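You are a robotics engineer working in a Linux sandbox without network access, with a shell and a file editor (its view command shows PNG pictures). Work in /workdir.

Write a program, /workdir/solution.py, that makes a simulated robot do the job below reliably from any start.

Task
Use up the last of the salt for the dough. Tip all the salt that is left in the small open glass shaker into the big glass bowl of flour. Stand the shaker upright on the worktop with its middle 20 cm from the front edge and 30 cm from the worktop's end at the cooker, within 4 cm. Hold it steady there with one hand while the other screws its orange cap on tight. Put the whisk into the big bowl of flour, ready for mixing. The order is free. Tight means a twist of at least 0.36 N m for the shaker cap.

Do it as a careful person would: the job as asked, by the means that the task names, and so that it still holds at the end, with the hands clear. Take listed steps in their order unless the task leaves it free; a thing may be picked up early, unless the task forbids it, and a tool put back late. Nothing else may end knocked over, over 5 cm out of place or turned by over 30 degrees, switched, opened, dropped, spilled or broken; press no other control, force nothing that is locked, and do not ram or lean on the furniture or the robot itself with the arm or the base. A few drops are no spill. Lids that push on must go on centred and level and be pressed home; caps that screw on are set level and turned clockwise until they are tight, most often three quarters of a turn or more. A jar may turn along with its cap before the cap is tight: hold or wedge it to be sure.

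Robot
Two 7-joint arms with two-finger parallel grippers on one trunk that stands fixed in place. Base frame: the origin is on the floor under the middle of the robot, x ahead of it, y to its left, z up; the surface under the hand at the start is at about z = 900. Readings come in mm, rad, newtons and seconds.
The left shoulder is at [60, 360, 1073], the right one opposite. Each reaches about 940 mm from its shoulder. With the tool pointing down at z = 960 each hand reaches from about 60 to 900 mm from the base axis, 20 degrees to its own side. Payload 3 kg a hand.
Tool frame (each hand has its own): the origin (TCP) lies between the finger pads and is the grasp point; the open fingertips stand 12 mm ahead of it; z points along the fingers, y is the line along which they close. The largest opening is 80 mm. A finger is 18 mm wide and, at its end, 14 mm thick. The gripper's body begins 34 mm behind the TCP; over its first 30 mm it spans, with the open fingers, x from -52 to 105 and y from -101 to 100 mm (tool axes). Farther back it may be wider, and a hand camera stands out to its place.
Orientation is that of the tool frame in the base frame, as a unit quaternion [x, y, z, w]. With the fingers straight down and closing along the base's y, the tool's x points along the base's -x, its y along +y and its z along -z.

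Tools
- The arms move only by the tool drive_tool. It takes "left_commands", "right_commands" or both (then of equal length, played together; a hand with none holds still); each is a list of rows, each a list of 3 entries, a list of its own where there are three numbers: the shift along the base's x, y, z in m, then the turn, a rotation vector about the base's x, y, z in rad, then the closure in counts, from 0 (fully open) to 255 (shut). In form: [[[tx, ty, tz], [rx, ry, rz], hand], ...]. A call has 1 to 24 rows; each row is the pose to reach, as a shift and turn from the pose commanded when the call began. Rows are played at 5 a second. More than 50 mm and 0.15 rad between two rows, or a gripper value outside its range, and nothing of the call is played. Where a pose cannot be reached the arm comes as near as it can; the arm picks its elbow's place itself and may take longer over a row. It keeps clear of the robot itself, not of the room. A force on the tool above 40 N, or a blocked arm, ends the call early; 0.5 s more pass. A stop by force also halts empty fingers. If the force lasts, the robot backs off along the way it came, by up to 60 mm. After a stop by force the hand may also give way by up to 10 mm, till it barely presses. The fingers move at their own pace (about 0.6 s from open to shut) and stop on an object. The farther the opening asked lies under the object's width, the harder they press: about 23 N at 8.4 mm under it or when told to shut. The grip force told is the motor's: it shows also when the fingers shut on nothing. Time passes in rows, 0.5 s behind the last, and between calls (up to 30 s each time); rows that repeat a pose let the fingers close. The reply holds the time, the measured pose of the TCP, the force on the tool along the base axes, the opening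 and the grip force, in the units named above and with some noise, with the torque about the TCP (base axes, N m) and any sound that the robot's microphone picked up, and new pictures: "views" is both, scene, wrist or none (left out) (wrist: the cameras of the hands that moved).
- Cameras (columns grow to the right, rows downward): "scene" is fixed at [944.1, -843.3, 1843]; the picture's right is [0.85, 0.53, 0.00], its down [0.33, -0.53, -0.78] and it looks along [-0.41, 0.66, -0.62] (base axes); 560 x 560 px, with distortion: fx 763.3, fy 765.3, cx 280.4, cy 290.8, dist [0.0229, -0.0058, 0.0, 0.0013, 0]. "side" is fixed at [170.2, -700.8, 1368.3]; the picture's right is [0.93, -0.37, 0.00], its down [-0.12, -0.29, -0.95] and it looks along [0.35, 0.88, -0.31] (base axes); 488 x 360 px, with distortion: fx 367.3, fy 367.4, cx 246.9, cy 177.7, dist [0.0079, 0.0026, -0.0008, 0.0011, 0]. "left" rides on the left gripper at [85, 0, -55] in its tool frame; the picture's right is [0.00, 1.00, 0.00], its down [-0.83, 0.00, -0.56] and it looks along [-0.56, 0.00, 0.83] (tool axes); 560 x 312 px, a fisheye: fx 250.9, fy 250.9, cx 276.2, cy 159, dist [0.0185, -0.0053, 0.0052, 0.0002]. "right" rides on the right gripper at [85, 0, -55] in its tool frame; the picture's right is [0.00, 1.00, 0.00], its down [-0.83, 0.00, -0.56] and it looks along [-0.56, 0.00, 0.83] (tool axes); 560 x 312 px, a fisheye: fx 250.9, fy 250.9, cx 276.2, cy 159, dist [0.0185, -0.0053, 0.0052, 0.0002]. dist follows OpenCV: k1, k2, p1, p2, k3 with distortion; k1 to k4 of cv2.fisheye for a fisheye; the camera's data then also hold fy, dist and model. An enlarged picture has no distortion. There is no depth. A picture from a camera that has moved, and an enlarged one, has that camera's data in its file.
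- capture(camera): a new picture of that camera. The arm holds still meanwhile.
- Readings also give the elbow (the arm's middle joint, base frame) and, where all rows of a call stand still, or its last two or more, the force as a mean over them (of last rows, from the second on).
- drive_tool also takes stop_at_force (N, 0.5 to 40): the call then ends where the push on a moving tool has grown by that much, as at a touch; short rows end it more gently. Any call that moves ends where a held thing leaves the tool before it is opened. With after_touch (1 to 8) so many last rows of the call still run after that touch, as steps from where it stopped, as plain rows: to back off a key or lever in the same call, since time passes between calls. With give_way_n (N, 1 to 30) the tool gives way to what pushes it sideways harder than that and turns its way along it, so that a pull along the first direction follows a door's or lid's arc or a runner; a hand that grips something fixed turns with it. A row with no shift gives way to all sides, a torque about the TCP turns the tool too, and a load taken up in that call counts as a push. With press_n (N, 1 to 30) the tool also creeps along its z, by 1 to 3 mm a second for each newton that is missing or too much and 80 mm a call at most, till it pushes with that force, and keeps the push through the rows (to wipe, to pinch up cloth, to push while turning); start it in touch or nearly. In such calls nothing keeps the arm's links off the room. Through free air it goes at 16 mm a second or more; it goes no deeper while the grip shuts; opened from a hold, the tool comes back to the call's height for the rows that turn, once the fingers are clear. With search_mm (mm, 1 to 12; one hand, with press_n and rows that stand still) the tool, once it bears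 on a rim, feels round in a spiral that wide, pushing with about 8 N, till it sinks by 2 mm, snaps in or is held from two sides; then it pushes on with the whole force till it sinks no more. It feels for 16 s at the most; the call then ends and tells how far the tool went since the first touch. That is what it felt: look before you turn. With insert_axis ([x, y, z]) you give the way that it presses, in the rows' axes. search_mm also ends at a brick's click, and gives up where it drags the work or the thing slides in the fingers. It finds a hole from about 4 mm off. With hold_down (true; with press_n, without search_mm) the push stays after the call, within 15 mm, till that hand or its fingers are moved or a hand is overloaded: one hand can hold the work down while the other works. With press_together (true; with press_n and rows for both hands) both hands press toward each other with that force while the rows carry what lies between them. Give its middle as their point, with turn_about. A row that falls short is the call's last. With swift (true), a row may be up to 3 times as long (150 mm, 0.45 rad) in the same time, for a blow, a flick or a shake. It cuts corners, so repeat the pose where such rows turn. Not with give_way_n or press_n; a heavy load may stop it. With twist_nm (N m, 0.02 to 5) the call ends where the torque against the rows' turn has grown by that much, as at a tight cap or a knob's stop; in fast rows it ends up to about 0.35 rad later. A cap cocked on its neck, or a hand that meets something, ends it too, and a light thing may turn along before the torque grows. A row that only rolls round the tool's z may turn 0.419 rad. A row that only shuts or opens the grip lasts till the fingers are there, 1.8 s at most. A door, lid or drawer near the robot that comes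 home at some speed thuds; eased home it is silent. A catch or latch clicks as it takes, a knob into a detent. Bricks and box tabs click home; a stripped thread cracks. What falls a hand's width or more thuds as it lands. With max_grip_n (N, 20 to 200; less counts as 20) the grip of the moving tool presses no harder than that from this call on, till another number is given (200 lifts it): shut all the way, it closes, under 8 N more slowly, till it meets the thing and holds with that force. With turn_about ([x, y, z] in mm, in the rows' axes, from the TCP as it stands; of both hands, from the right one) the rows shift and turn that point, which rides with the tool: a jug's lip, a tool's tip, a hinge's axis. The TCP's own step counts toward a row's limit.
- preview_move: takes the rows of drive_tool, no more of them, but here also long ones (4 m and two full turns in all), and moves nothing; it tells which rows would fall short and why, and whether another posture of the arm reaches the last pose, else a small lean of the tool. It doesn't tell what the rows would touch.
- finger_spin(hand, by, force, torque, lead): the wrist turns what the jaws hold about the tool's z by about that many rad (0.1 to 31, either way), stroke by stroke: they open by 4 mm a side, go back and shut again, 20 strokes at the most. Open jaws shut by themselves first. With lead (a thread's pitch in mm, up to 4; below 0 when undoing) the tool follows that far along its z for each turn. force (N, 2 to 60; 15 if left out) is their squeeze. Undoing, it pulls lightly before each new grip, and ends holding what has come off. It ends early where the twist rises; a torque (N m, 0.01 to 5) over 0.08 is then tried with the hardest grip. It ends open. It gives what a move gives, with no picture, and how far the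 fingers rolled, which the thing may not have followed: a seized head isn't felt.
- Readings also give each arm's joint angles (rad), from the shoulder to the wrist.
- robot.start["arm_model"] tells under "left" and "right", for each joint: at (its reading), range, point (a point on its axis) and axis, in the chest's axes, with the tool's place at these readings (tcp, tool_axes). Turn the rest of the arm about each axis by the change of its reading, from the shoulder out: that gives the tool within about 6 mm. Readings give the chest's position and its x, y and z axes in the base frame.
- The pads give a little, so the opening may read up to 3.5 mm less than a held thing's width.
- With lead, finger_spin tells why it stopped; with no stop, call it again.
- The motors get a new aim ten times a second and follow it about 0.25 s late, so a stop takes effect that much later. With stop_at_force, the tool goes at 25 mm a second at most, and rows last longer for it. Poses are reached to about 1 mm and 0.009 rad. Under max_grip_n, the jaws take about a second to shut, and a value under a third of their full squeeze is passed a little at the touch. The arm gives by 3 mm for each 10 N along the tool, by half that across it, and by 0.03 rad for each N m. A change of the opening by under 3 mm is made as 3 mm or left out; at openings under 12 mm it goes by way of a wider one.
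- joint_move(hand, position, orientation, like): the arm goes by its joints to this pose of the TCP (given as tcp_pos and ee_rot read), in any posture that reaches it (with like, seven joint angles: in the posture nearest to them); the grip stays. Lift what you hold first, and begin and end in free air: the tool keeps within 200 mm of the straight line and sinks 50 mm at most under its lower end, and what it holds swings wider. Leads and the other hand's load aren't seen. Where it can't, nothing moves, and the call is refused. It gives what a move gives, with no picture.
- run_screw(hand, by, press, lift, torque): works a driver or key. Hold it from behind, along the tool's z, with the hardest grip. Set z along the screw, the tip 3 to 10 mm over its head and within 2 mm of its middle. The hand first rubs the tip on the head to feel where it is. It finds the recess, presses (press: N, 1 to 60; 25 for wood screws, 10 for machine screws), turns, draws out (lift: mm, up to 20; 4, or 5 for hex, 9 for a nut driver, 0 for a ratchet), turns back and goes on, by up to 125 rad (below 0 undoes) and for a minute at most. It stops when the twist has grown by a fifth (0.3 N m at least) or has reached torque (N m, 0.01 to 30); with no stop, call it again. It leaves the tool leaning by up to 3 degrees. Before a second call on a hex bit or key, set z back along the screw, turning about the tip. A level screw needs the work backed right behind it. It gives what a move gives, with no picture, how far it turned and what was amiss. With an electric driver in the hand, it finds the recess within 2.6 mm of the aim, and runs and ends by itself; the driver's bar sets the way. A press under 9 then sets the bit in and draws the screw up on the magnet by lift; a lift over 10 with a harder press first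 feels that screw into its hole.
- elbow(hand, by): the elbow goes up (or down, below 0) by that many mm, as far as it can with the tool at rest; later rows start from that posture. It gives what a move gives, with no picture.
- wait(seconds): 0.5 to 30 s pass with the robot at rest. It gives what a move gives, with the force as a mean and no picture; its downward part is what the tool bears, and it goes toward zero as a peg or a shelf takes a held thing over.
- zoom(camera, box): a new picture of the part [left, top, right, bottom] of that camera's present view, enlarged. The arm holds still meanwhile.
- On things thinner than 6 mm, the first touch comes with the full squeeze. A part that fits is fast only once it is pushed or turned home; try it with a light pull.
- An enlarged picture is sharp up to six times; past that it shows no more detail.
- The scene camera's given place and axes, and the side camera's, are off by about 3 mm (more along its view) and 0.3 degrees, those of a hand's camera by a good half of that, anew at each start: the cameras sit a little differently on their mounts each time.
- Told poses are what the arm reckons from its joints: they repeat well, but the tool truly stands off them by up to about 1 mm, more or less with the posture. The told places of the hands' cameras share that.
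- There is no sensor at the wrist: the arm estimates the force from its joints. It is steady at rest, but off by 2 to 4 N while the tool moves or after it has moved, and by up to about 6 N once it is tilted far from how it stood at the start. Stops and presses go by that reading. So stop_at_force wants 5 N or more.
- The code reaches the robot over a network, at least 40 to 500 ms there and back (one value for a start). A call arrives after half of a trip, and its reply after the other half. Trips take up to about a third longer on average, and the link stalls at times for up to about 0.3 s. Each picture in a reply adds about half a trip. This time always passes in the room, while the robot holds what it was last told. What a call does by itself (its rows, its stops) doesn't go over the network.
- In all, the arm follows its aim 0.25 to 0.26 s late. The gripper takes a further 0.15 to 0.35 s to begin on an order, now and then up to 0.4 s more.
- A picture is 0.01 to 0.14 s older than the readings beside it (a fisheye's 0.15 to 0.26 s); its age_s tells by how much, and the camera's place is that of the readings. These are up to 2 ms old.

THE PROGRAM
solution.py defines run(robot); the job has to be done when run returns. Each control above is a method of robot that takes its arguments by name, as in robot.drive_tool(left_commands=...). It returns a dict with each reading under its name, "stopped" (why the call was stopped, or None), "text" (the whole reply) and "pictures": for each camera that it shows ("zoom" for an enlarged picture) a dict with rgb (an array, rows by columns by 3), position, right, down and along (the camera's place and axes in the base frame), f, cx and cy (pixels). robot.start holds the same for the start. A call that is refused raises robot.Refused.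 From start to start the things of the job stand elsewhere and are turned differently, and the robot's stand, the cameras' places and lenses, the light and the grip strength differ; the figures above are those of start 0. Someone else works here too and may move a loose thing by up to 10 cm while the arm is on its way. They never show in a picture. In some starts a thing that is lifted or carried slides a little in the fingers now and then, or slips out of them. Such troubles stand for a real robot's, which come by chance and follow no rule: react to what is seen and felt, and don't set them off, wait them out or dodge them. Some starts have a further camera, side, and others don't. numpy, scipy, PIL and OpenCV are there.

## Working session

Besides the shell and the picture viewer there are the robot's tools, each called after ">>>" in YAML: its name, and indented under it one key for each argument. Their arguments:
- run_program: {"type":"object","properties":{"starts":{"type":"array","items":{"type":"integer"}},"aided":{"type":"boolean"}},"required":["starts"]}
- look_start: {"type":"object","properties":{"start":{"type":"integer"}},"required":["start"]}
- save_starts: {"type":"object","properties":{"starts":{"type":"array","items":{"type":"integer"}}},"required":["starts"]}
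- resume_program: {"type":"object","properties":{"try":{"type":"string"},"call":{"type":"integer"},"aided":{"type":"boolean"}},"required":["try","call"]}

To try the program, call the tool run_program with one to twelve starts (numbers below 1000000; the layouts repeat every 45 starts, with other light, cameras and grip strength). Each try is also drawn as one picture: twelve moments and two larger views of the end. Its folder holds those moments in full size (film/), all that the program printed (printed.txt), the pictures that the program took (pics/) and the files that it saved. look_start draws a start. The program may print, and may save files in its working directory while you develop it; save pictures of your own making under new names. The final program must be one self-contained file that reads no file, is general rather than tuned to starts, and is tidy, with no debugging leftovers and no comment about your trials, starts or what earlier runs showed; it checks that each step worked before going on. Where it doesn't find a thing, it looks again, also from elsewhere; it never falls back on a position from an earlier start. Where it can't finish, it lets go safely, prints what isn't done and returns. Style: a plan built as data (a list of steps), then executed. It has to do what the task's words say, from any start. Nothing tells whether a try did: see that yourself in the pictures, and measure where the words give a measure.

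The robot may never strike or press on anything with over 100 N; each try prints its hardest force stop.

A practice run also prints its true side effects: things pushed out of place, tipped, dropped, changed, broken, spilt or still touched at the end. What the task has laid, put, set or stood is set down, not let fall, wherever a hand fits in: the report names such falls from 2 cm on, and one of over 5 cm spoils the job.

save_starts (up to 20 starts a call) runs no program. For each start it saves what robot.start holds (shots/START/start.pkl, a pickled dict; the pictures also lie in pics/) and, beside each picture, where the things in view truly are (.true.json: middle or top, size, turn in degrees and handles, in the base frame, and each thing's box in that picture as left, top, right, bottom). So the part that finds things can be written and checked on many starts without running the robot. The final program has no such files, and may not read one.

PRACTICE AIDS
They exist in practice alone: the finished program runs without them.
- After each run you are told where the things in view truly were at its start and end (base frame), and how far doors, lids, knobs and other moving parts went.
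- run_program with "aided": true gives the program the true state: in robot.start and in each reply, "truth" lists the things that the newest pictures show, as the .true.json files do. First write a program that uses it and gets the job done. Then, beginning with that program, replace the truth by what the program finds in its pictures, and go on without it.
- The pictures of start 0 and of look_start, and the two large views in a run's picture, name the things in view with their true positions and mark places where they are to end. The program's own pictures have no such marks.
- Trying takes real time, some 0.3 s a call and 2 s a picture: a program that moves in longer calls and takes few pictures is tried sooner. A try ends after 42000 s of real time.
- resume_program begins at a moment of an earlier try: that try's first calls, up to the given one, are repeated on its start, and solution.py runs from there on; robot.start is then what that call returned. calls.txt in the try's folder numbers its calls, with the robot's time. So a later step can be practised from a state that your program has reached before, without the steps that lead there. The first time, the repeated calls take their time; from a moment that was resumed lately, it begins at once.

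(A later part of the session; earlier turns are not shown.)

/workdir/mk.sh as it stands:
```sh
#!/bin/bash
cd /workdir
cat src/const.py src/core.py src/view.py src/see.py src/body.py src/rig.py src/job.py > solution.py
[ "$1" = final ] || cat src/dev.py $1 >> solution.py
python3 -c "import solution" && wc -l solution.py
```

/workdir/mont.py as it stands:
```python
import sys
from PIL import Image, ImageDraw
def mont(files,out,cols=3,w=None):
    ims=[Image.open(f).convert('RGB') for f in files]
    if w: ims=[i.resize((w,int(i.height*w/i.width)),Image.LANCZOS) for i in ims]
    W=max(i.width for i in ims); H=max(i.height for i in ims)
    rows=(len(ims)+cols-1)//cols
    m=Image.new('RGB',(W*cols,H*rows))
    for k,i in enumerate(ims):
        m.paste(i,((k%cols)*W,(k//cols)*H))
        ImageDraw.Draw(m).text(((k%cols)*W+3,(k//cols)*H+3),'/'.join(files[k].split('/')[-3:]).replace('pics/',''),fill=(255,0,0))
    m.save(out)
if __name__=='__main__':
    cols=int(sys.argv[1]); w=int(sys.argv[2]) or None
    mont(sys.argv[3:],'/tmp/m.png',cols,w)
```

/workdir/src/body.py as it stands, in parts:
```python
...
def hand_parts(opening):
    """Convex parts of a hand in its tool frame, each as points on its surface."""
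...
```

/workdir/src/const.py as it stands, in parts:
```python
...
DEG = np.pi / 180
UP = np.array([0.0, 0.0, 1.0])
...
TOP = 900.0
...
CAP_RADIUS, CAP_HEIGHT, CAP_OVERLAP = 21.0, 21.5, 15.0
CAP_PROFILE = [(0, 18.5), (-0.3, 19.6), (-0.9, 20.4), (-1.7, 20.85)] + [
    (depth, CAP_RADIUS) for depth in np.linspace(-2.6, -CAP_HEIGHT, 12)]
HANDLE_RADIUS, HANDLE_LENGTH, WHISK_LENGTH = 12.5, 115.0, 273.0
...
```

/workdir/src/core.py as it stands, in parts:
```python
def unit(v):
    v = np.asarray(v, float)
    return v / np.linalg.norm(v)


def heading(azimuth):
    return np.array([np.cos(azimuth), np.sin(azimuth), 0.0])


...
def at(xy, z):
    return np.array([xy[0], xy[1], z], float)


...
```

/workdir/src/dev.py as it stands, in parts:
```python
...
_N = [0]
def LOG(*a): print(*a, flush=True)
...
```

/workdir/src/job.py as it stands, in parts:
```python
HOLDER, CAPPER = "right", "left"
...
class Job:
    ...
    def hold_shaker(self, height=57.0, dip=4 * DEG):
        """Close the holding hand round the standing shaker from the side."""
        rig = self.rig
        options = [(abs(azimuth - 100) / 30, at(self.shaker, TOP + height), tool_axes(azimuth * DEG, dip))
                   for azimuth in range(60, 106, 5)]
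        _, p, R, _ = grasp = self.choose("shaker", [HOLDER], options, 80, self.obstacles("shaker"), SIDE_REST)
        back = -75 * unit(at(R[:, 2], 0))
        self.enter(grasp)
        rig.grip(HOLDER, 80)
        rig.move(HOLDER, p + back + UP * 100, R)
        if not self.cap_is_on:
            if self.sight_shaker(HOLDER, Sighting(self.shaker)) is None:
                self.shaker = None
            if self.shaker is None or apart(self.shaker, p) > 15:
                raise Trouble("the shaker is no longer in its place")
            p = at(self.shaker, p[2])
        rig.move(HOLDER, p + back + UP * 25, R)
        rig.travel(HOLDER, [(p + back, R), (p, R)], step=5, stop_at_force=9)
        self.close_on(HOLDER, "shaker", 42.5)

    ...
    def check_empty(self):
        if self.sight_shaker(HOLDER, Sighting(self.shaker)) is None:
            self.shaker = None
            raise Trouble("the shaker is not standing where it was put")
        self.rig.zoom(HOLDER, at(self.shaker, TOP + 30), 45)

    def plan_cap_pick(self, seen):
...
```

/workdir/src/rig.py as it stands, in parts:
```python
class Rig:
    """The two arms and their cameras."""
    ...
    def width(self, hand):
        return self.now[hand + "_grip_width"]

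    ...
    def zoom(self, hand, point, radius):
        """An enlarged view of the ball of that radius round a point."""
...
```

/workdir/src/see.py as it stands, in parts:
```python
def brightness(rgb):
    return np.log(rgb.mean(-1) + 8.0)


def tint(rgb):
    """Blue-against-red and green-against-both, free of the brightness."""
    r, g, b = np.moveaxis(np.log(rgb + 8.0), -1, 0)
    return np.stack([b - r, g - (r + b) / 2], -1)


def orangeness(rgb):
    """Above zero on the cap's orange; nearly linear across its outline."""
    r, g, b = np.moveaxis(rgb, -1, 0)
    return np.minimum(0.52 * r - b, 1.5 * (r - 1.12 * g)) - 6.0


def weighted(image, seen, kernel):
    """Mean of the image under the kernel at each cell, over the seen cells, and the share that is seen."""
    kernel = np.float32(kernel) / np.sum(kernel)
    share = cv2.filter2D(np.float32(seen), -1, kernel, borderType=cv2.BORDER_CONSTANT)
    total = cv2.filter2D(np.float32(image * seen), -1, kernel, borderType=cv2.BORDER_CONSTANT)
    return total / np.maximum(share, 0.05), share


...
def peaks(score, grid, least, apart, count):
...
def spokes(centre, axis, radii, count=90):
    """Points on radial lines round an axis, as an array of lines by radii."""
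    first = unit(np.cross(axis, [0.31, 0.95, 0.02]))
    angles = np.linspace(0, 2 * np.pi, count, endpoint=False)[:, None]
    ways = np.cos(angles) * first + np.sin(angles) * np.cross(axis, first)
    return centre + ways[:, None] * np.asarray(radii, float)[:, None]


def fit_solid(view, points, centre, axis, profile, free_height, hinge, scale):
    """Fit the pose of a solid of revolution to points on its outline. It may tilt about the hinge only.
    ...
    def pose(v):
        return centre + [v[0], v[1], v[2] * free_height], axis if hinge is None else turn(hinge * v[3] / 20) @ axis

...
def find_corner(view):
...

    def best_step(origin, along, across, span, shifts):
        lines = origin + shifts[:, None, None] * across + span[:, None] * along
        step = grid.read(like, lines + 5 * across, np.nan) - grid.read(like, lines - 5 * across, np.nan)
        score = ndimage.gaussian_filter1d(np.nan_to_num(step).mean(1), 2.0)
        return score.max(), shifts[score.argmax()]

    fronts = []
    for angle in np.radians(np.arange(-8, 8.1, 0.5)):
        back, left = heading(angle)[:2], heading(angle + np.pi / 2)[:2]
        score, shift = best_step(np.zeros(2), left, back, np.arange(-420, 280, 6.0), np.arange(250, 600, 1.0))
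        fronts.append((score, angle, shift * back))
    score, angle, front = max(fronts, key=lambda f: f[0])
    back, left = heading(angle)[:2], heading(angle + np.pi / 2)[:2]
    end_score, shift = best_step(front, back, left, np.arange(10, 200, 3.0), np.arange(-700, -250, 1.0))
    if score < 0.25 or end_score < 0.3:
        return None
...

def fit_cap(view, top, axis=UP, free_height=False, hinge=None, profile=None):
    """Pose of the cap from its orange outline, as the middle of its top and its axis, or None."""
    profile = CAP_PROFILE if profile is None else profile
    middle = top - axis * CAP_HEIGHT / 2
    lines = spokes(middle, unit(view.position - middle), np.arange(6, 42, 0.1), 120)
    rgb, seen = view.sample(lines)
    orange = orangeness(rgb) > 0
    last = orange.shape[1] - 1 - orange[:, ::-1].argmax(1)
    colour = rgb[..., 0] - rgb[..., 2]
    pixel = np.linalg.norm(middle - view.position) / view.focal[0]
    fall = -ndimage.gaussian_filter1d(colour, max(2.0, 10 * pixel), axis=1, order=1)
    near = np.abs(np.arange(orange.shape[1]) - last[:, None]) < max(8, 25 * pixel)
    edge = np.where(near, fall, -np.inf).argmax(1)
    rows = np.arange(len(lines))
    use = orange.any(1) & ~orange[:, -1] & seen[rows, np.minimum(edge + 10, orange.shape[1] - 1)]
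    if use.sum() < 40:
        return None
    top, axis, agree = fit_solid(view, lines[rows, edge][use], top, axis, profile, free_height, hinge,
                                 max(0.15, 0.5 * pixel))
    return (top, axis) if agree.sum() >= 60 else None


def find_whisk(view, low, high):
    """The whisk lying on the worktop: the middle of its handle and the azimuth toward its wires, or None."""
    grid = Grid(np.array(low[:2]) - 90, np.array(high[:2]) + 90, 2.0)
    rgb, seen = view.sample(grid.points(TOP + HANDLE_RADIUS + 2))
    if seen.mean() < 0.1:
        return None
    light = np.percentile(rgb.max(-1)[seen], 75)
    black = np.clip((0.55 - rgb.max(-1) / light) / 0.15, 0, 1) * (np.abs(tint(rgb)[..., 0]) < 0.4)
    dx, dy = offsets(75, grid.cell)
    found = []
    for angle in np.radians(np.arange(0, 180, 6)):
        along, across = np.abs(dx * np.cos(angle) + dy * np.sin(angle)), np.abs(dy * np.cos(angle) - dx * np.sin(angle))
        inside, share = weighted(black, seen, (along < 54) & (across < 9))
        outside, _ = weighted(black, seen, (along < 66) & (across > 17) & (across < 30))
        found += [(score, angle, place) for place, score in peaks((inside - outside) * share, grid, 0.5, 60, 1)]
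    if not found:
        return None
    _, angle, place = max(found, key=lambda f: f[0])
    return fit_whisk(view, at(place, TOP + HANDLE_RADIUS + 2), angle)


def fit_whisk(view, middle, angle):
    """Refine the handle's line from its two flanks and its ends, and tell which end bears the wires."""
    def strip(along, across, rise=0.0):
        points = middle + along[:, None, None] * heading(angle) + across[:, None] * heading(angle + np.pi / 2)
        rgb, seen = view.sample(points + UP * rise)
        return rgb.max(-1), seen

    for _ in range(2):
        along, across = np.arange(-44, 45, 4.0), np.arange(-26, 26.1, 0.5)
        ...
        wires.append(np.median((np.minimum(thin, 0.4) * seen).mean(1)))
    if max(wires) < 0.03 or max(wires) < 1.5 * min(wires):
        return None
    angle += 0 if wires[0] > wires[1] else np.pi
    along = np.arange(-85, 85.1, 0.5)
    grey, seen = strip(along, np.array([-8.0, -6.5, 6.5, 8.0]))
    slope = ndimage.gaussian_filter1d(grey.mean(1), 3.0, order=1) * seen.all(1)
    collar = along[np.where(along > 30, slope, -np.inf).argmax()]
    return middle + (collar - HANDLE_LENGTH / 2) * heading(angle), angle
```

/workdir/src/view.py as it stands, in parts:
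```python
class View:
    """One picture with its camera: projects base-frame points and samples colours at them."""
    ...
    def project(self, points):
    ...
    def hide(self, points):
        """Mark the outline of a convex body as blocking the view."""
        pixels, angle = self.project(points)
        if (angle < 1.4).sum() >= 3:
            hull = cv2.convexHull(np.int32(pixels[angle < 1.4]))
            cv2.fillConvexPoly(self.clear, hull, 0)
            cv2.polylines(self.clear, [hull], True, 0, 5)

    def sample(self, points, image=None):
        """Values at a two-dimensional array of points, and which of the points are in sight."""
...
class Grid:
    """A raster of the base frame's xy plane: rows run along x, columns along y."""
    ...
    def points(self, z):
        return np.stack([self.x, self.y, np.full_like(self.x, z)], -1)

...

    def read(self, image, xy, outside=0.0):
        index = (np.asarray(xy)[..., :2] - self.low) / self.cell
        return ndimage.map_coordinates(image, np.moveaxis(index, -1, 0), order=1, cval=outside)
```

View /tmp/m.png

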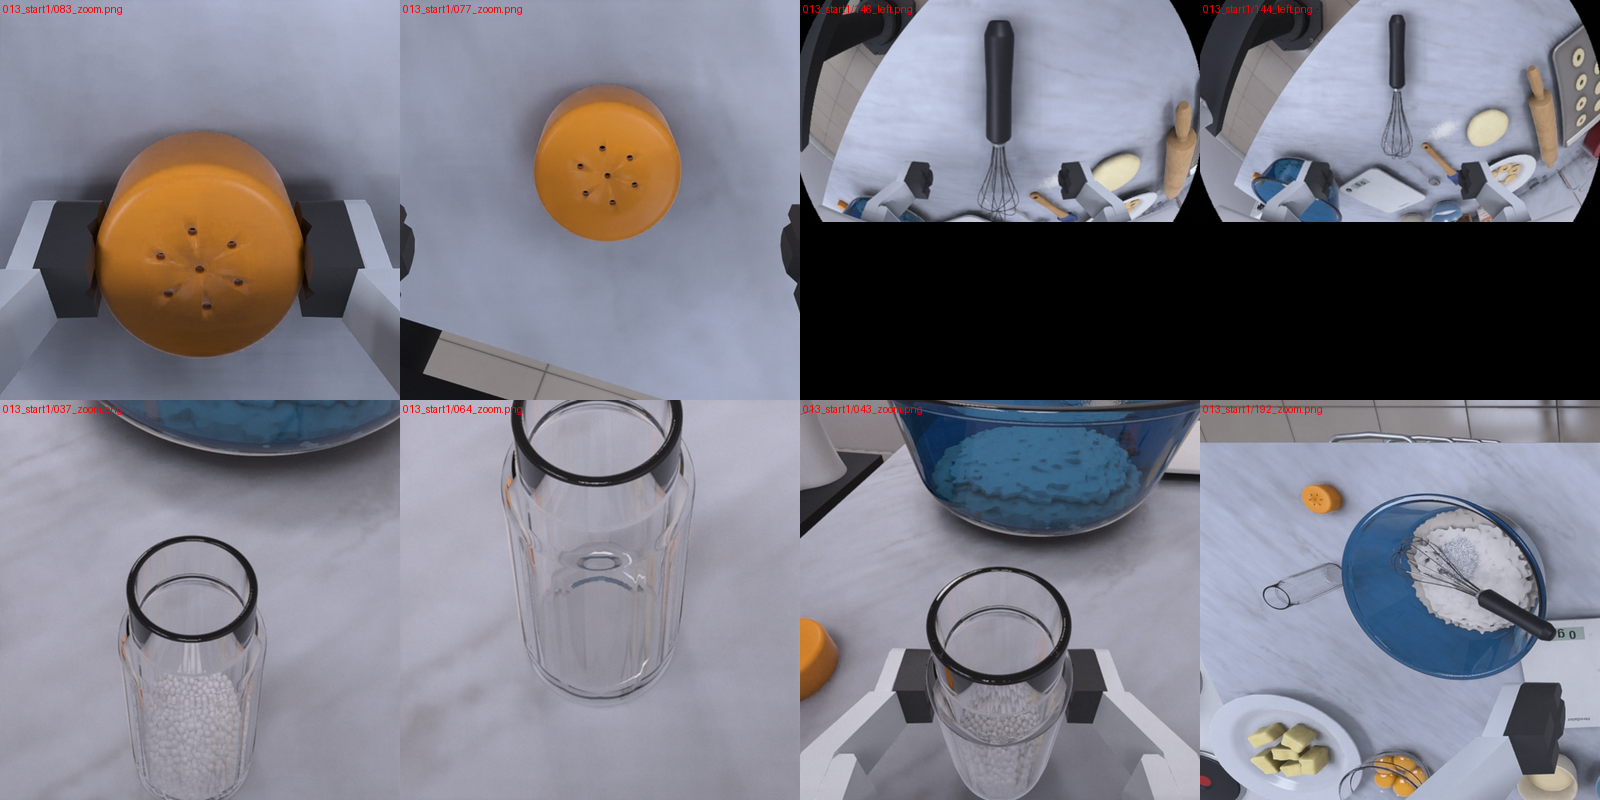

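```bash
cd /workdir && cat > off.py <<'EOF'
import pickle,glob,json,time,re,sys,os
from PIL import Image
for f in ['const','core','view','see','body','rig']: exec(open(f'/workdir/src/{f}.py').read())
np.set_printoptions(precision=2,suppress=True,linewidth=220)
def pic(path):
    d=json.load(open(path[:-4]+'.json')); d['rgb']=np.array(Image.open(path).convert('RGB')); return d
MOUNT=np.array([[0,1,0],[-.829,0,-.559],[-.559,0,.829]])
def load(path,width,ref=None):
    d=pic(path); v=View(d); r=View(pic(ref)) if ref else v
    R=Rotation.from_matrix(r.axes.T@MOUNT).as_matrix(); p=r.position-R@[85,0,-55]
    for part in hand_parts(round(width)): v.hide(part@R.T+p)
    v.p,v.R=p,R
    return v
def tinted(v): return np.uint8(v.rgb*np.where(v.clear[...,None],1,[1,0.6,0.6]))
def dots(im,v,P,c=(0,255,0)):
    for u in v.project(np.reshape(P,(-1,3)))[0]: cv2.circle(im,(int(round(u[0]*8)),int(round(u[1]*8))),8,c,-1,cv2.LINE_AA,3)
    return im
EOF
cat runs/013_start1/pics/083_zoom.json; echo; cat runs/013_start1/pics/146_left.json; echo
cat > t7.py <<'EOF'
from off import *
import off
P='runs/013_start1/pics/'
v=load(P+'083_zoom.png',41.6); print(v.p, v.R)
fs=off.fit_solid
def spy(view,points,*a):
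    r=fs(view,points,*a); spy.last=(points,r); print('n',len(points),'agree',r[2].sum(),r[0],r[1]); return r
off.fit_solid=spy
print(fit_cap(v,np.array([477.3,-148.7,921.5]),UP,True))
im=tinted(v)
if hasattr(spy,'last'):
    pts,r=spy.last; dots(im,v,pts[r[2]]); dots(im,v,pts[~r[2]],(255,0,0))
w=load(P+'146_left.png',80)
g=Grid((380,330),(760,640),0.7); rgb,seen=w.sample(g.points(914.5))
Image.fromarray(im).save('/tmp/a.png'); Image.fromarray(np.uint8(rgb)).save('/tmp/b.png')
print(find_whisk(w,(380,360),(640,620)))
EOF
python3 t7.py && python3 mont.py 2 560 /tmp/a.png /tmp/b.png
```

```text
{"position": [527.4, -129.4, 1002.4], "right": [0.339, -0.9407, 0.003], "down": [-0.9287, -0.3342, 0.1606], "along": [-0.15, -0.0572, -0.9871], "f": 639.2, "cx": 287.3, "cy": 90.7, "age_s": 0.206}
{"position": [444.7, 545.3, 1060.8], "right": [0.648, 0.7617, -0.0045], "down": [0.6292, -0.5319, 0.5667], "along": [0.4292, -0.37, -0.8239], "f": 250.9, "cx": 276.2, "cy": 159.0, "fy": 250.9, "dist": [0.0185, -0.0053, 0.0052, 0.0002], "model": "fisheye", "age_s": 0.204}
[ 476.53 -148.    916.86] [[ 0.85  0.34  0.39]
 [ 0.31 -0.94  0.14]
 [ 0.42  0.   -0.91]]
n 85 agree 55 [ 473.63 -147.93  917.23] [0. 0. 1.]
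None
None
```

View /tmp/m.png

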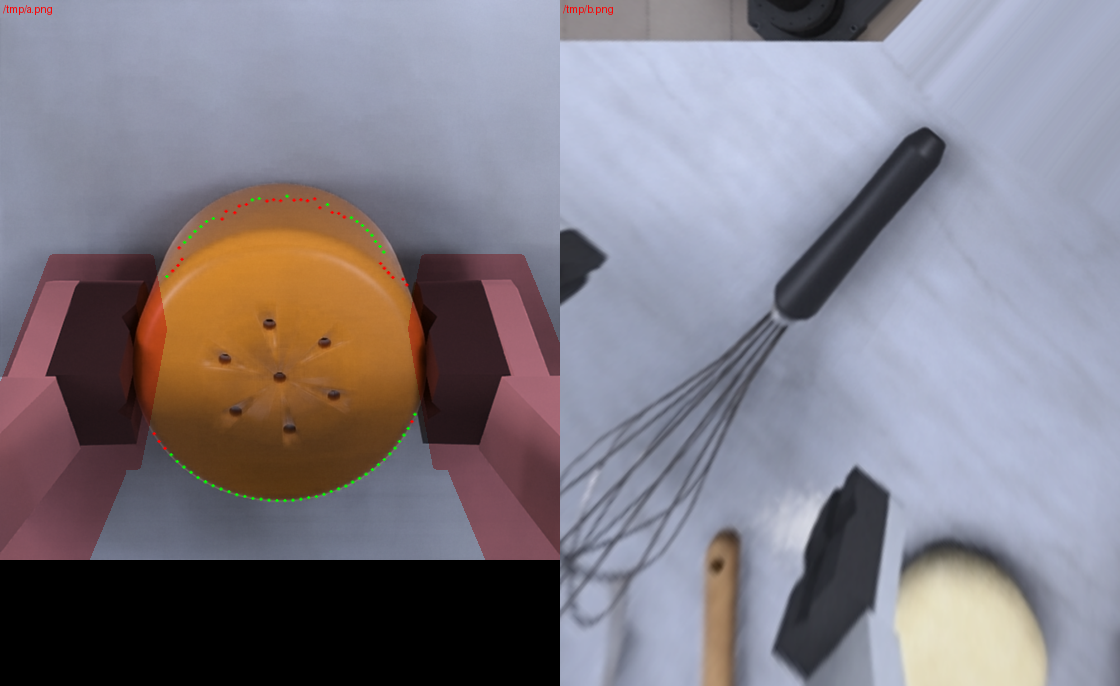

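```bash
cd /workdir && cat > t7.py <<'EOF'
from off import *
import off
P='runs/013_start1/pics/'
for n in ('146','144','160','158','170','177'):
    view=load(P+n+'_left.png',80)
    low,high=(380,360),(640,620)
    grid = Grid(np.array(low[:2]) - 90, np.array(high[:2]) + 90, 2.0)
    rgb, seen = view.sample(grid.points(TOP + HANDLE_RADIUS + 2))
    light = np.percentile(rgb.max(-1)[seen], 75)
    fw=off.fit_whisk
    def spy(view,middle,angle):
        r=fw(view,middle,angle); print('   fit from',middle,np.degrees(angle),'->',r); return r
    off.fit_whisk=spy
    print(n,seen.mean(),light,find_whisk(view,low,high)); off.fit_whisk=fw
    middle=np.array([501.,498,914.5]); angle=np.radians(-40.3)
    along, across = np.arange(-64, 65, 8.0), np.arange(-26, 26.1, 0.5)
    pts = middle + along[:, None, None] * heading(angle) + across[:, None] * heading(angle + np.pi / 2)
    grey=view.sample(pts)[0].max(-1); slope = ndimage.gaussian_filter1d(grey, 2.5, axis=1, order=1)
    print('     w',across[slope.argmax(1)]-across[slope.argmin(1)])
EOF
python3 t7.py
```

```text
   fit from [326.  322.  914.5] 90.0 -> None
146 0.6824173553719008 205.27344 None
     w [21.  19.5 24.5 24.5 23.5 23.5 23.5 23.  23.  23.5 24.  25.  25.  26.  27.  27.  22. ]
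   fit from [498.  498.  914.5] 138.0 -> (array([502.94, 495.27, 914.5 ]), np.float64(5.5759562560643054))
144 0.7802892561983471 209.0 (array([502.94, 495.27, 914.5 ]), np.float64(5.5759562560643054))
     w [24.  19.  24.  24.  23.  23.  23.  22.5 22.5 23.  23.5 24.5 25.  26.  26.5 24.  -4. ]
   fit from [502.  496.  914.5] 138.0 -> (array([502.89, 495.49, 914.5 ]), np.float64(5.5921198967764125))
160 0.9998553719008264 232.6289 (array([502.89, 495.49, 914.5 ]), np.float64(5.5921198967764125))
     w [25.5 17.  23.5 24.  24.  23.5 23.  23.  22.5 22.5 24.  24.  25.  25.5 26.  24.5 -5.5]
   fit from [502.  496.  914.5] 138.0 -> (array([501.34, 496.76, 914.5 ]), np.float64(5.576017448227341))
158 0.8737603305785124 204.75366 (array([501.34, 496.76, 914.5 ]), np.float64(5.576017448227341))
     w [17.5 17.5 23.  23.5 23.5 22.5 23.  22.5 22.  22.5 23.5 24.  24.5 25.  26.  21.5  7. ]
   fit from [502.  496.  914.5] 138.0 -> (array([502.81, 496.15, 914.5 ]), np.float64(5.593105667991278))
170 0.9993595041322314 234.0 (array([502.81, 496.15, 914.5 ]), np.float64(5.593105667991278))
     w [31.  18.  23.  23.5 23.5 23.  23.  22.5 22.5 23.  24.  24.  25.  25.5 26.  22.5 -5.5]
   fit from [498.  500.  914.5] 138.0 -> (array([508.76, 491.78, 914.5 ]), np.float64(5.577808365302328))
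177 0.6788429752066115 196.32324 (array([508.76, 491.78, 914.5 ]), np.float64(5.577808365302328))
     w [25.5 19.  24.  24.  23.5 23.5 23.5 22.5 22.5 23.5 24.5 24.5 25.5 26.  26.5 27.5 21.5]
```

```bash
cd /workdir && python3 - <<'EOF'
p='src/see.py'; s=open(p).read()
a=s.index('def fit_cap'); b=s.index('def find_whisk')
s=s[:a]+'''def fit_cap(view, top, axis=UP, free_height=False, hinge=None):
    """Pose of the cap from its orange outline, as the middle of its top and its axis, or None."""
    middle, step = top - axis * CAP_HEIGHT / 2, 0.1
    lines = spokes(middle, unit(view.position - middle), np.arange(6, 42, step), 120)
    rgb, seen = view.sample(lines)
    rows, along = np.arange(len(lines)), np.arange(lines.shape[1])
    orange = orangeness(rgb) > 0
    last = along[-1] - orange[:, ::-1].argmax(1)
    warm = ndimage.gaussian_filter1d(-tint(rgb)[..., 0], 2.0, axis=1)
    beyond = (along > last[:, None]) & (warm < np.median(warm[:, -1]) + 0.22)
    pixel = np.linalg.norm(middle - view.position) / view.focal[0]
    fall = -ndimage.gaussian_filter1d(rgb[..., 0] - rgb[..., 2], max(2.0, pixel / step), axis=1, order=1)
    near = np.abs(along - beyond.argmax(1)[:, None]) < max(8, 2.5 * pixel / step)
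    edge = np.where(near, fall, -np.inf).argmax(1)
    use = orange.any(1) & beyond.any(1) & seen[rows, np.minimum(edge + 10, along[-1])]
    if use.sum() < 40:
        return None
    top, axis, agree = fit_solid(view, lines[rows, edge][use], top, axis, CAP_PROFILE, free_height, hinge,
                                 max(0.15, 0.5 * pixel))
    return (top, axis) if agree.sum() >= max(45, 0.6 * use.sum()) else None


'''+s[b:]
a=s.index('    found = []\n    for angle in np.radians(np.arange(0, 180, 6))'); b=s.index('def fit_whisk')
s=s[:a]+'''    angles, scores = np.arange(0, 180, 6) * DEG, []
    for angle in angles:
        along = np.abs(dx * np.cos(angle) + dy * np.sin(angle))
        across = np.abs(dy * np.cos(angle) - dx * np.sin(angle))
        inside, share = weighted(black, seen, (along < 54) & (across < 9))
        outside, _ = weighted(black, seen, (along < 66) & (across > 17) & (across < 30))
        scores.append((inside - outside) * share)
    best = np.argmax(scores, 0)
    for place, _ in peaks(np.max(scores, 0), grid, 0.5, 60, 5):
        found = fit_whisk(view, at(place, TOP + HANDLE_RADIUS + 2), angles[best[grid.index(place)]])
        if found is not None:
            return found
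    return None


'''+s[b:]
s=s.replace('''    return middle + (collar - HANDLE_LENGTH / 2) * heading(angle), angle''','''    sight = middle + collar * heading(angle) - view.position
    collar -= 8 * abs(sight @ heading(angle) / sight[2])
    return middle + (collar - HANDLE_LENGTH / 2) * heading(angle), angle''')
s=s.replace("np.radians(np.arange(-8, 8.1, 0.5))","np.arange(-8, 8.1, 0.5) * DEG")
s+='''

def graininess(view, foot):
    """How strongly the floor of the standing shaker is speckled, as it is by grains of salt."""
    grid = Grid(foot - 14, foot + 14, 0.2)
    grey = brightness(view.sample(grid.points(foot[2] + 8))[0])
    specks = cv2.GaussianBlur(grey, (0, 0), 2.0) - cv2.GaussianBlur(grey, (0, 0), 6.0)
    return float(np.median(np.abs(specks[np.hypot(grid.x - foot[0], grid.y - foot[1]) < 12])))
'''
open(p,'w').write(s)
p='src/view.py'; s=open(p).read()
s=s.replace('''    def read(self''','''    def index(self, place):
        return tuple(np.round((place[:2] - self.low) / self.cell).astype(int))

    def read(self''')
open(p,'w').write(s)
p='src/job.py'; s=open(p).read()
s=s.replace('''        self.rig.zoom(HOLDER, at(self.shaker, TOP + 30), 45)
''','''        LOG('GRAIN after', graininess(self.rig.zoom(HOLDER, at(self.shaker, TOP + 20), 35), at(self.shaker, TOP)) * 1000)
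''')
s=s.replace('''            p = at(self.shaker, p[2])
''','''            p = at(self.shaker, p[2])
            if height > 60: LOG('GRAIN before', graininess(self.rig.zoom(HOLDER, at(self.shaker, TOP + 20), 35), at(self.shaker, TOP)) * 1000)
''')
open(p,'w').write(s)
p='src/dev.py'; s=open(p).read()
s+='''
import pickle
_mk = Rig.masked
def _masked(self, picture):
    v = _mk(self, picture)
    pickle.dump(dict(picture={k: picture[k] for k in picture}, poses={h: self.pose(h) for h in self.closure}, widths={h: self.width(h) for h in self.closure}, truth=self.now.get('truth')), open(f'v{_N[0]:03d}.pkl', 'wb'))
    return v
Rig.masked = _masked
'''
open(p,'w').write(s)
p='off.py'; s=open(p).read()
s+='''def saved(path):
    d=pickle.load(open(path,'rb')); v=View(d['picture']); v.d=d
    for h,(p,R) in d['poses'].items():
        for part in hand_parts(round(d['widths'][h])): v.hide(part@R.T+p)
    v.T={t['name']:t for t in d['truth'] or []}
    return v
'''
open(p,'w').write(s)
EOF
cat > t7.py <<'EOF'
from off import *
import off
P='runs/013_start1/pics/'
fs=off.fit_solid
def spy(view,points,*a):
    r=fs(view,points,*a); spy.last=(points,r); print('n',len(points),'agree',r[2].sum(),r[0],r[1]); return r
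off.fit_solid=spy
ims=[]
for f in [P+'083_zoom.png',P+'107_zoom.png','runs/005_start0/pics/059_zoom.png','runs/005_start0/pics/067_zoom.png']:
    r=f[:-12]+('060_left.png' if '059' in f else '065_left.png') if '005' in f else None
    v=load(f,41.6); print(v.p)
    print(fit_cap(v,v.p+UP*5,UP,True,v.R[:,1]))
    print(fit_cap(v,v.p+UP*5,UP,True))
    im=tinted(v); pts,r=spy.last; dots(im,v,pts[r[2]]); dots(im,v,pts[~r[2]],(255,0,0)); ims.append(im)
Image.fromarray(np.hstack(ims)).resize((1600,400)).save('/tmp/m.png')
for n in ('146','144','160','158','170','177'): print(find_whisk(load(P+n+'_left.png',80),(380,360),(640,620)))
print(graininess(load(P+'064_zoom.png',80),np.array([600,-172.5,900])))
EOF
python3 t7.py; python3 t3.py | grep -v "ring fit" | sed 's/.*cap/cap/' | cut -c1-100 | paste - - 
```

```text
[ 476.53 -148.    916.86]
n 83 agree 83 [ 476.93 -146.67  921.06] [-0. -0.  1.]
(array([ 476.93, -146.67,  921.06]), array([-0., -0.,  1.]))
n 83 agree 83 [ 476.96 -146.66  921.06] [0. 0. 1.]
(array([ 476.96, -146.66,  921.06]), array([0., 0., 1.]))
[ 476.21 -146.24  916.92]
n 84 agree 83 [ 475.99 -145.07  920.65] [0.01 0.   1.  ]
(array([ 475.99, -145.07,  920.65]), array([0.01, 0.  , 1.  ]))
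n 84 agree 83 [ 475.88 -145.1   920.66] [0. 0. 1.]
(array([ 475.88, -145.1 ,  920.66]), array([0., 0., 1.]))
[ 431.1  -150.48 1081.88]
n 83 agree 81 [ 430.98 -151.58 1085.13] [-0.02 -0.03  1.  ]
(array([ 430.98, -151.58, 1085.13]), array([-0.02, -0.03,  1.  ]))
n 83 agree 80 [ 431.37 -151.14 1085.21] [0. 0. 1.]
(array([ 431.37, -151.14, 1085.21]), array([0., 0., 1.]))
[ 549.98 -160.15 1029.73]
n 85 agree 84 [ 548.89 -160.59 1033.19] [-0.05  0.01  1.  ]
(array([ 548.89, -160.59, 1033.19]), array([-0.05,  0.01,  1.  ]))
n 85 agree 82 [ 549.75 -160.76 1033.32] [0. 0. 1.]
(array([ 549.75, -160.76, 1033.32]), array([0., 0., 1.]))
(array([502.78, 496.64, 914.5 ]), np.float64(5.576264922662839))
(array([499.97, 497.81, 914.5 ]), np.float64(5.5759562560643054))
(array([500.91, 497.12, 914.5 ]), np.float64(5.5921198967764125))
(array([500.44, 497.53, 914.5 ]), np.float64(5.576017448227341))
(array([500.83, 497.78, 914.5 ]), np.float64(5.593105667991278))
(array([502.95, 496.73, 914.5 ]), np.float64(5.577808365302328))
0.005177021026611328
cap [array([-3.8, -0.8])] whisk [-79.3  -0.4  -0.3] whisk [-79.5  -2.   -0.3]	cap [array([-0.4, -2.5])] whisk [-79.6  -2.3   1. ] whisk [-78.4  -1.5   1. ]
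cap [array([0.9, 0.3])] whisk [-86.    5.6   0.1] whisk [-86.5   6.3   0.1]	cap [array([-4.6,  0.8])] whisk None whisk [-76.8  -4.8  -0.9]
cap [array([-3.3,  0. ])] whisk [-79.2  -2.7   0.1] whisk [-79.6  -2.2   0.4]	cap [array([-2.9,  1.3])] whisk [-80.8  -0.2  -0.1] whisk [-79.3   0.7  -0.2]
cap [array([-4. , -0.7])] whisk [-78.5  -1.   -1.5]	cap [array([ 0.6, -3.3])] whisk [-75.4  -1.3   2.2]
cap [array([-4.7, -2.1])] whisk [-75.9  -2.4   0.5]	cap [array([-1.4, -0.4])] whisk None
cap [array([-0.3,  2.2])] whisk [-80.8   0.2   1. ]	cap [array([-1.2, -2.8])] whisk [-87.8   1.6  -1.9]
cap [array([-0.5, -1.6])] whisk [-86.5   0.8   1.4]	cap [array([-1.3, -2.7])] whisk None
cap [array([-2.5, -1.1])] whisk [-77.3   0.3  -0.9]	cap [array([ 1. , -0.2])] whisk [-76.5   0.9  -0.4]
cap [array([-4. , -2.1])] whisk [-153.5    8.7  171.4]	cap [array([ 0.5, -2.3])] whisk [-79.4  -2.2   2.2]
cap [array([-3. ,  1.5])] whisk [-76.5  -2.4   0.9]	cap [] whisk [-92.4   1.3   0.4]
cap [array([ 1.6, -0.6])] whisk [-89.8   6.    0.7]	cap [array([-3.6,  0.5])] whisk None
cap [array([-4.2, -2. ])] whisk [-75.    1.8   1.1]	cap [array([-5.1, -3.7])] whisk [-81.7  -2.7   0. ]
cap [array([-0.9, -3.4])] whisk [-72.7   1.    1.5]	cap [array([-3.7, -3. ])] whisk [-76.   -0.6   1.4]
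cap [array([-2. , -1.6])] whisk [-75.3  -1.9   0.9]	cap [array([-5.1, -0.5])] whisk [-74.8  -1.   -1.4]
cap [array([ 0.5, -1.7])] whisk [-76.5   3.2   1.6]	cap [array([1.2, 0.1])] whisk [-74.2   3.2  -2.3]
cap [array([-4.4, -0.4])] whisk None	cap [array([ 2.8, -4.1])] whisk [-87.4  -2.5   0.3]
cap [] whisk [-73.9   1.9   0. ]	cap [array([-1.7, -1.7])] whisk [-85.5   0.8  -0.3]
cap [array([-0.9, -1.3])] whisk None	cap [array([-5.5, -1.3])] whisk [-81.5  -4.3   1.9]
```

View /tmp/m.png

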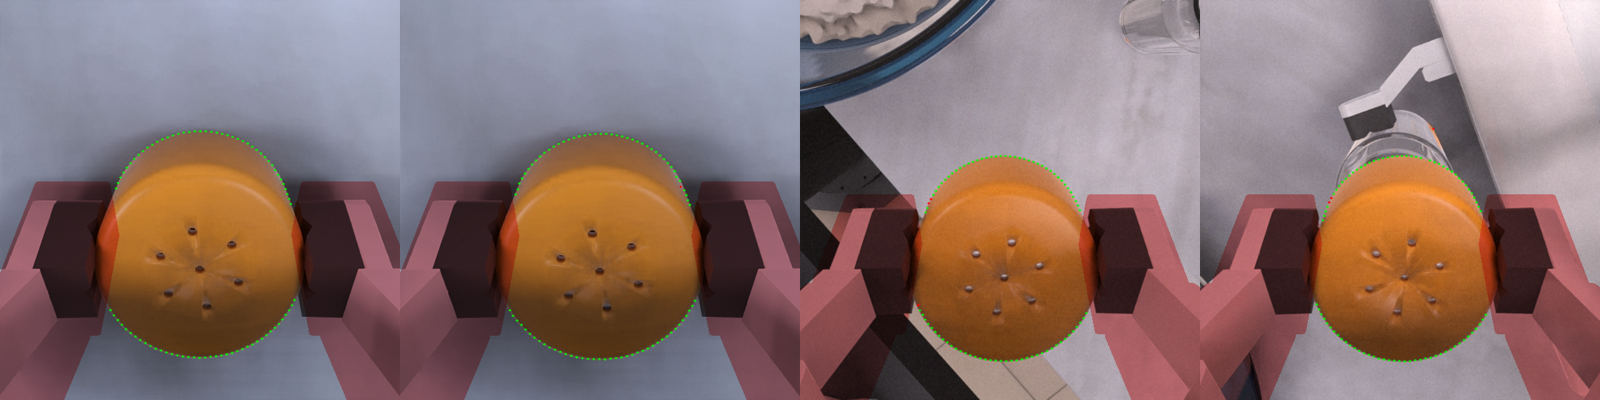

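```bash
cd /workdir && ./mk.sh && cat > sm.sh <<'EOF'
#!/bin/bash
# short summary of runs: ./sm.sh 014
for d in /workdir/runs/$1_start*; do echo "#### $d"; grep -E "${2:-While|STOP|SOUND|NOT|GRAIN|stroke |Error|Trace}" $d/printed.txt | cut -c1-${3:-220}; done
EOF
chmod +x sm.sh
```

```text
1174 solution.py
```

>>> run_program:
  starts: [1,0,2]
  aided: true

```text
start 1: the program ran to its end; ended at 245 s after 134 calls; force stops 0; side effects: none; picture: runs/014_start1/film.png
truly, at the start (base frame, mm): salt shaker middle [727.0, -159.0, 949.0], turned 73.0 degrees; glass mixing bowl middle [590.0, 70.0, 959.0], turned -90.0 degrees; worktop front top [525.0, 300.0, 900.0], turned -90.0 degrees; whisk middle [559.0, 451.0, 922.0], turned -40.0 degrees
truly, at the end (base frame, mm): salt shaker middle [599.0, -166.0, 949.0], turned 63.0 degrees; glass mixing bowl middle [590.0, 70.0, 959.0], turned -90.0 degrees; worktop front top [525.0, 300.0, 900.0], turned -90.0 degrees; whisk middle [589.0, 96.0, 989.0], turned -110.0 degrees
truly, parts that move: kitchen scale tare button slides from 0 (shut) to 2 (open) mm: -0 at the start, -0 to -0 on the way, -0 at the end; top baking unit drawer slides from 0 (shut) to 475 (open) mm: 0 at the start, 0 to 0 on the way, 0 at the end; second baking unit drawer slides from 0 (shut) to 475 (open) mm: 0 at the start, 0 to 0 on the way, 0 at the end; cooker front left knob turns from 180 (shut) to 0 (open) degrees: 180 at the start, 180 to 180 on the way, 180 at the end; right baking cupboard door turns from 0 (shut) to 108 (open) degrees: 0 at the start, 0 to 0 on the way, 0 at the end
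] w80.0 
  [112] t199.7 drive_tool right n3 [430.1, -400.2, 1350.2] F[1.5, 1.3, 1.0] w80.0 
  [113] t201.1 drive_tool right n3 [430.1, -400.2, 1350.2] F[1.4, 1.2, 1.2] w80.0 
== take_whisk
  [114] t203.2 drive_tool left n6 [559.8, 499.9, 1300.3] F[-0.2, -0.2, -0.1] w80.0 
  [115] tNone capture left
    -> sight_whisk Sighting(point=array([508.3, 491.3, 914.5]), azimuth=np.float64(5.576510182276689))
    -> choose whisk left [508.3 491.3 915. ] [139.5  90. ] [-0.3 -0.3 -0.   2.  -0.   1.4 -1. ] room 215
  [116] t207.5 joint_move left n0 [508.4, 491.2, 1210.3] F[-0.6, -0.1, -0.1] w80.0 
  [117] t208.9 drive_tool left n3 [508.1, 491.4, 1210.1] F[-0.7, -0.7, 0.5] w80.0 
  [118] t210.5 drive_tool left n4 [508.7, 491.0, 1134.7] F[-1.0, 0.2, -0.6] w80.0 
  [119] tNone capture left
    -> sight_whisk Sighting(point=array([507.5, 491.6, 914.5]), azimuth=np.float64(5.576079340809966))
  [120] t212.9 drive_tool left n5 [507.3, 491.6, 1005.3] F[0.0, 1.0, 0.1] w80.0 
  [121] tNone capture left
    -> sight_whisk Sighting(point=array([510.5, 489.9, 914.5]), azimuth=np.float64(5.5752772811080265))
  [122] t215.3 drive_tool left n3 [507.2, 491.6, 1005.5] F[0.0, 0.9, 0.2] w55.0 
  [123] t220.1 drive_tool left n20 [510.3, 490.4, 915.0] F[-0.6, 0.2, 0.2] w55.0 stop_at_force=7
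  [124] t222.1 drive_tool left n3 [510.4, 490.4, 915.0] F[-0.7, 0.1, 0.4] w23.4 
== lay_whisk
  [125] t224.8 drive_tool left n10 [510.0, 490.2, 1087.5] F[-0.9, -0.3, -1.4] w23.4 
    -> carry [ 621.5  164.  1024. ] [69.7 62.1] room 237
  [126] t228.5 drive_tool left n14 [642.3, 220.3, 1118.3] F[-0.8, 0.4, -0.9] w23.4 
  [127] tNone capture left
        TRUE whisk ([621.0, 161.0, 1126.0], 5, -110.0)
    -> sight_bowl [586.4  76.1 900. ]
  [128] t232.1 drive_tool left n12 [620.7, 169.9, 1063.9] F[0.5, 0.3, -0.1] w23.4 
  [129] t235.9 drive_tool left n15 [621.0, 170.2, 1023.9] F[0.2, 0.1, -1.0] w23.4 stop_at_force=5
  [130] t237.7 drive_tool left n3 [621.0, 170.2, 1024.0] F[0.2, 0.1, -0.4] w44.4 
  [131] t239.5 drive_tool left n5 [609.3, 139.3, 1086.3] F[-0.4, 0.1, -0.5] w44.4 
== check_whisk
  [132] t241.6 drive_tool left n7 [576.3, 51.5, 1209.7] F[-1.4, -0.7, -0.9] w44.4 
  [133] t244.4 joint_move left n0 [479.8, 330.1, 1375.5] F[-1.0, -0.7, 0.8] w44.4 
  [134] tNone zoom left
        TRUE whisk ([589.0, 96.0, 989.0], 25, -110.0)
Done: find the worktop's corner and the bowl.
Done: tip the salt into the bowl.
NOT done: stand the shaker in its place and screw its cap on.
Done: put the whisk into the bowl.

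start 0: the program ran to its end; ended at 174 s after 100 calls; force stops 0; side effects: none; picture: runs/014_start0/film.png
truly, at the start (base frame, mm): salt shaker middle [738.0, -44.0, 949.0], turned -180.0 degrees; glass mixing bowl middle [454.0, 34.0, 959.0], turned 171.0 degrees; worktop front top [475.0, 300.0, 900.0], turned -90.0 degrees; whisk middle [445.0, 413.0, 922.0], turned 154.0 degrees; kitchen scale tare button middle [652.0, 146.0, 919.0], slid to -0.0 (shut 0.0, open 2.0)
truly, at the end (base frame, mm): salt shaker middle [551.0, -168.0, 949.0], turned 166.0 degrees; glass mixing bowl middle [454.0, 34.0, 959.0], turned 171.0 degrees; worktop front top [475.0, 300.0, 900.0], turned -90.0 degrees; whisk middle [467.0, 56.0, 991.0], turned -110.0 degrees
truly, parts that move: kitchen scale tare button slides from 0 (shut) to 2 (open) mm: -0 at the start, -0 to -0 on the way, -0 at the end; top baking unit drawer slides from 0 (shut) to 475 (open) mm: 0 at the start, 0 to 0 on the way, 0 at the end; second baking unit drawer slides from 0 (shut) to 475 (open) mm: 0 at the start, 0 to 0 on the way, 0 at the end; cooker front left knob turns from 180 (shut) to 0 (open) degrees: 180 at the start, 180 to 180 on the way, 180 at the end; right baking cupboard door turns from 0 (shut) to 108 (open) degrees: 0 at the start, 0 to 0 on the way, 0 at the end
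left n3 [480.1, 330.2, 1375.3] F[-0.7, 1.0, 0.3] w80.0 
  [78] t126.9 drive_tool right n3 [573.4, -94.1, 1326.9] F[-0.5, 0.2, -1.9] w79.6 
  [79] t129.9 drive_tool right n9 [429.8, -399.9, 1350.4] F[1.1, 1.1, -1.2] w79.6 
  [80] t131.2 drive_tool right n3 [430.0, -399.7, 1350.4] F[1.0, 0.9, -1.5] w79.6 
== take_whisk
  [81] tNone capture left
    -> sight_whisk Sighting(point=array([507.7, 382.9, 914.5]), azimuth=np.float64(2.6832711435946024))
    -> choose whisk left [507.7 382.9 915. ] [-26.3  90. ] [ 0.2 -0.4 -0.2  2.1 -0.1  1.4 -3.6] room 115
  [82] t139.0 joint_move left n0 [507.8, 383.0, 1210.5] F[-0.3, 1.0, 1.1] w80.0 
  [83] t140.3 drive_tool left n3 [507.7, 382.9, 1210.4] F[-0.4, 0.9, 1.2] w80.0 
  [84] t141.7 drive_tool left n4 [507.6, 382.3, 1134.2] F[0.8, 0.7, 0.3] w80.0 
  [85] tNone capture left
    -> sight_whisk Sighting(point=array([503.5, 384.8, 914.5]), azimuth=np.float64(2.694681690794968))
  [86] t143.8 drive_tool left n5 [502.9, 385.6, 1005.4] F[0.2, 0.8, 0.2] w80.0 
  [87] tNone capture left
    -> sight_whisk Sighting(point=array([501.6, 385.9, 914.5]), azimuth=np.float64(2.696903746597854))
  [88] t145.9 drive_tool left n3 [502.9, 385.6, 1005.6] F[0.1, 0.8, 0.3] w55.0 
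  [89] t150.6 drive_tool left n20 [502.4, 385.2, 914.7] F[-0.1, 1.0, 0.1] w55.0 stop_at_force=7
  [90] t152.4 drive_tool left n3 [502.4, 385.2, 914.6] F[-0.1, 1.3, -0.1] w23.6 
== lay_whisk
  [91] t155.0 drive_tool left n10 [502.1, 385.6, 1088.8] F[0.3, 0.8, -1.6] w23.6 
    -> carry [ 489.4  128.9 1024. ] [70.4 62.2] room 193
  [92] t159.3 drive_tool left n18 [510.0, 185.6, 1117.0] F[0.0, 0.8, -0.5] w23.6 
  [93] tNone capture left
        TRUE whisk ([488.0, 126.0, 1124.0], 5, -110.0)
    -> sight_bowl None
  [94] t162.8 drive_tool left n13 [489.7, 128.6, 1064.0] F[-0.9, 2.4, 0.3] w23.6 
  [95] t166.4 drive_tool left n15 [489.4, 129.0, 1024.5] F[-1.7, 1.0, 1.5] w23.6 stop_at_force=5
  [96] t168.0 drive_tool left n3 [489.5, 129.0, 1024.6] F[-1.9, 0.8, 1.5] w44.5 
  [97] t169.6 drive_tool left n5 [477.9, 98.7, 1086.9] F[-1.6, 1.7, 0.7] w44.5 
== check_whisk
  [98] t171.7 drive_tool left n7 [446.9, 11.6, 1209.4] F[-1.3, 2.0, 1.0] w44.5 
  [99] t173.9 joint_move left n0 [479.7, 330.3, 1375.0] F[-0.5, 0.5, 1.2] w44.5 
  [100] tNone zoom left
        TRUE whisk ([467.0, 56.0, 991.0], 23, -110.0)
Done: find the worktop's corner and the bowl.
Done: tip the salt into the bowl.
NOT done: stand the shaker in its place and screw its cap on.
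Done: put the whisk into the bowl.

start 2: the program crashed; ended at 62 s after 37 calls; force stops 0; side effects: whisk is still touched; picture: runs/014_start2/film.png
truly, at the start (base frame, mm): salt shaker middle [703.0, 35.0, 949.0], turned -103.0 degrees; glass mixing bowl middle [494.0, 160.0, 959.0], turned 178.0 degrees; worktop front top [525.0, 350.0, 900.0], turned -90.0 degrees; whisk middle [491.0, 435.0, 922.0], turned 35.0 degrees; shaker cap middle [480.0, -100.0, 911.0], turned -90.0 degrees
truly, at the end (base frame, mm): salt shaker middle [703.0, 35.0, 949.0], turned -103.0 degrees; glass mixing bowl middle [494.0, 160.0, 959.0], turned 178.0 degrees; worktop front top [525.0, 350.0, 900.0], turned -90.0 degrees; whisk middle [492.0, 434.0, 1094.0], turned 35.0 degrees; kitchen scale tare button middle [702.0, 195.0, 919.0], slid to -0.0 (shut 0.0, open 2.0); biscuit dough middle [750.0, 600.0, 912.0]; kitchen scale middle [785.0, 255.0, 909.0], turned -87.0 degrees; teaspoon middle [790.0, 400.0, 907.0], turned 2.0 degrees; pastry brush middle [800.0, 460.0, 906.0], turned -2.0 degrees
truly, parts that move: kitchen scale tare button slides from 0 (shut) to 2 (open) mm: -0 at the start, -0 to -0 on the way, -0 at the end; right baking cupboard door turns from 0 (shut) to 108 (open) degrees: 0 at the start, 0 to 0 on the way, 0 at the end
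1350.1] F[0.1, 0.0, 0.4] w80.0 
  [25] t39.1 drive_tool right n3 [429.6, -399.6, 1350.1] F[1.0, 0.7, 0.6] w80.0 
== take_whisk
  [26] t41.1 drive_tool left n6 [559.0, 500.2, 1299.6] F[-0.6, 0.7, -0.8] w80.0 
  [27] tNone capture left
    -> sight_whisk Sighting(point=array([435.1, 392.9, 914.5]), azimuth=np.float64(0.6551217970988299))
    -> choose whisk left [435.1 392.9 915. ] [-142.5   90. ] [-0.1 -0.6  0.   2.3  0.   1.4  0.6] room 5
  [28] t46.0 joint_move left n0 [434.9, 392.9, 1210.4] F[0.9, -1.1, 1.0] w80.0 
  [29] t47.2 drive_tool left n3 [435.2, 392.9, 1210.4] F[1.1, -1.3, 1.0] w80.0 
  [30] t48.7 drive_tool left n4 [434.7, 392.9, 1135.1] F[0.6, 0.1, 0.7] w80.0 
  [31] tNone capture left
    -> sight_whisk Sighting(point=array([440. , 397.4, 914.5]), azimuth=np.float64(0.6128799904618789))
  [32] t50.8 drive_tool left n5 [440.3, 397.3, 1004.4] F[-0.6, 0.5, 0.8] w80.0 
  [33] tNone capture left
    -> sight_whisk Sighting(point=array([441.3, 398.7, 914.5]), azimuth=np.float64(0.6129418226537985))
  [34] t52.9 drive_tool left n3 [440.2, 397.3, 1004.6] F[-0.4, 0.6, 0.5] w55.0 
  [35] t57.4 drive_tool left n19 [441.4, 399.0, 914.9] F[-1.9, -0.6, 0.7] w55.0 stop_at_force=7
  [36] t59.2 drive_tool left n3 [441.4, 399.0, 914.9] F[-1.6, -0.6, 0.9] w23.5 
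== lay_whisk
  [37] t61.8 drive_tool left n10 [441.0, 399.5, 1087.4] F[-1.0, -0.6, -0.4] w23.5 
Traceback (most recent call last):
  File "solution.py", line 1125, in run
    done.append((step.needs is None or done[step.needs]) and attempt(job, step))
                                                             ~~~~~~~^^^^^^^^^^^
  File "solution.py", line 1111, in attempt
    action(job)
    ~~~~~~^^^^^
  File "solution.py", line 1060, in lay_whisk
    end, tilted = self.carry_pose(hand, options, 45, self.obstacles("bowl"))
                  ~~~~~~~~~~~~~~~^^^^^^^^^^^^^^^^^^^^^^^^^^^^^^^^^^^^^^^^^^^
  File "solution.py", line 1165, in _carry
    p, R = _cp(self, hand, options, opening, obstacles); print('    -> carry', p, _ang(R), 'room', round(clearance(p, R, opening, obstacles))); return p, R
                                                                                                   ~~~~~^^^^^^^^^^^^^^^^^^^^^^^^^^^^^^^^^^^^^
OverflowError: cannot convert float infinity to integer
```

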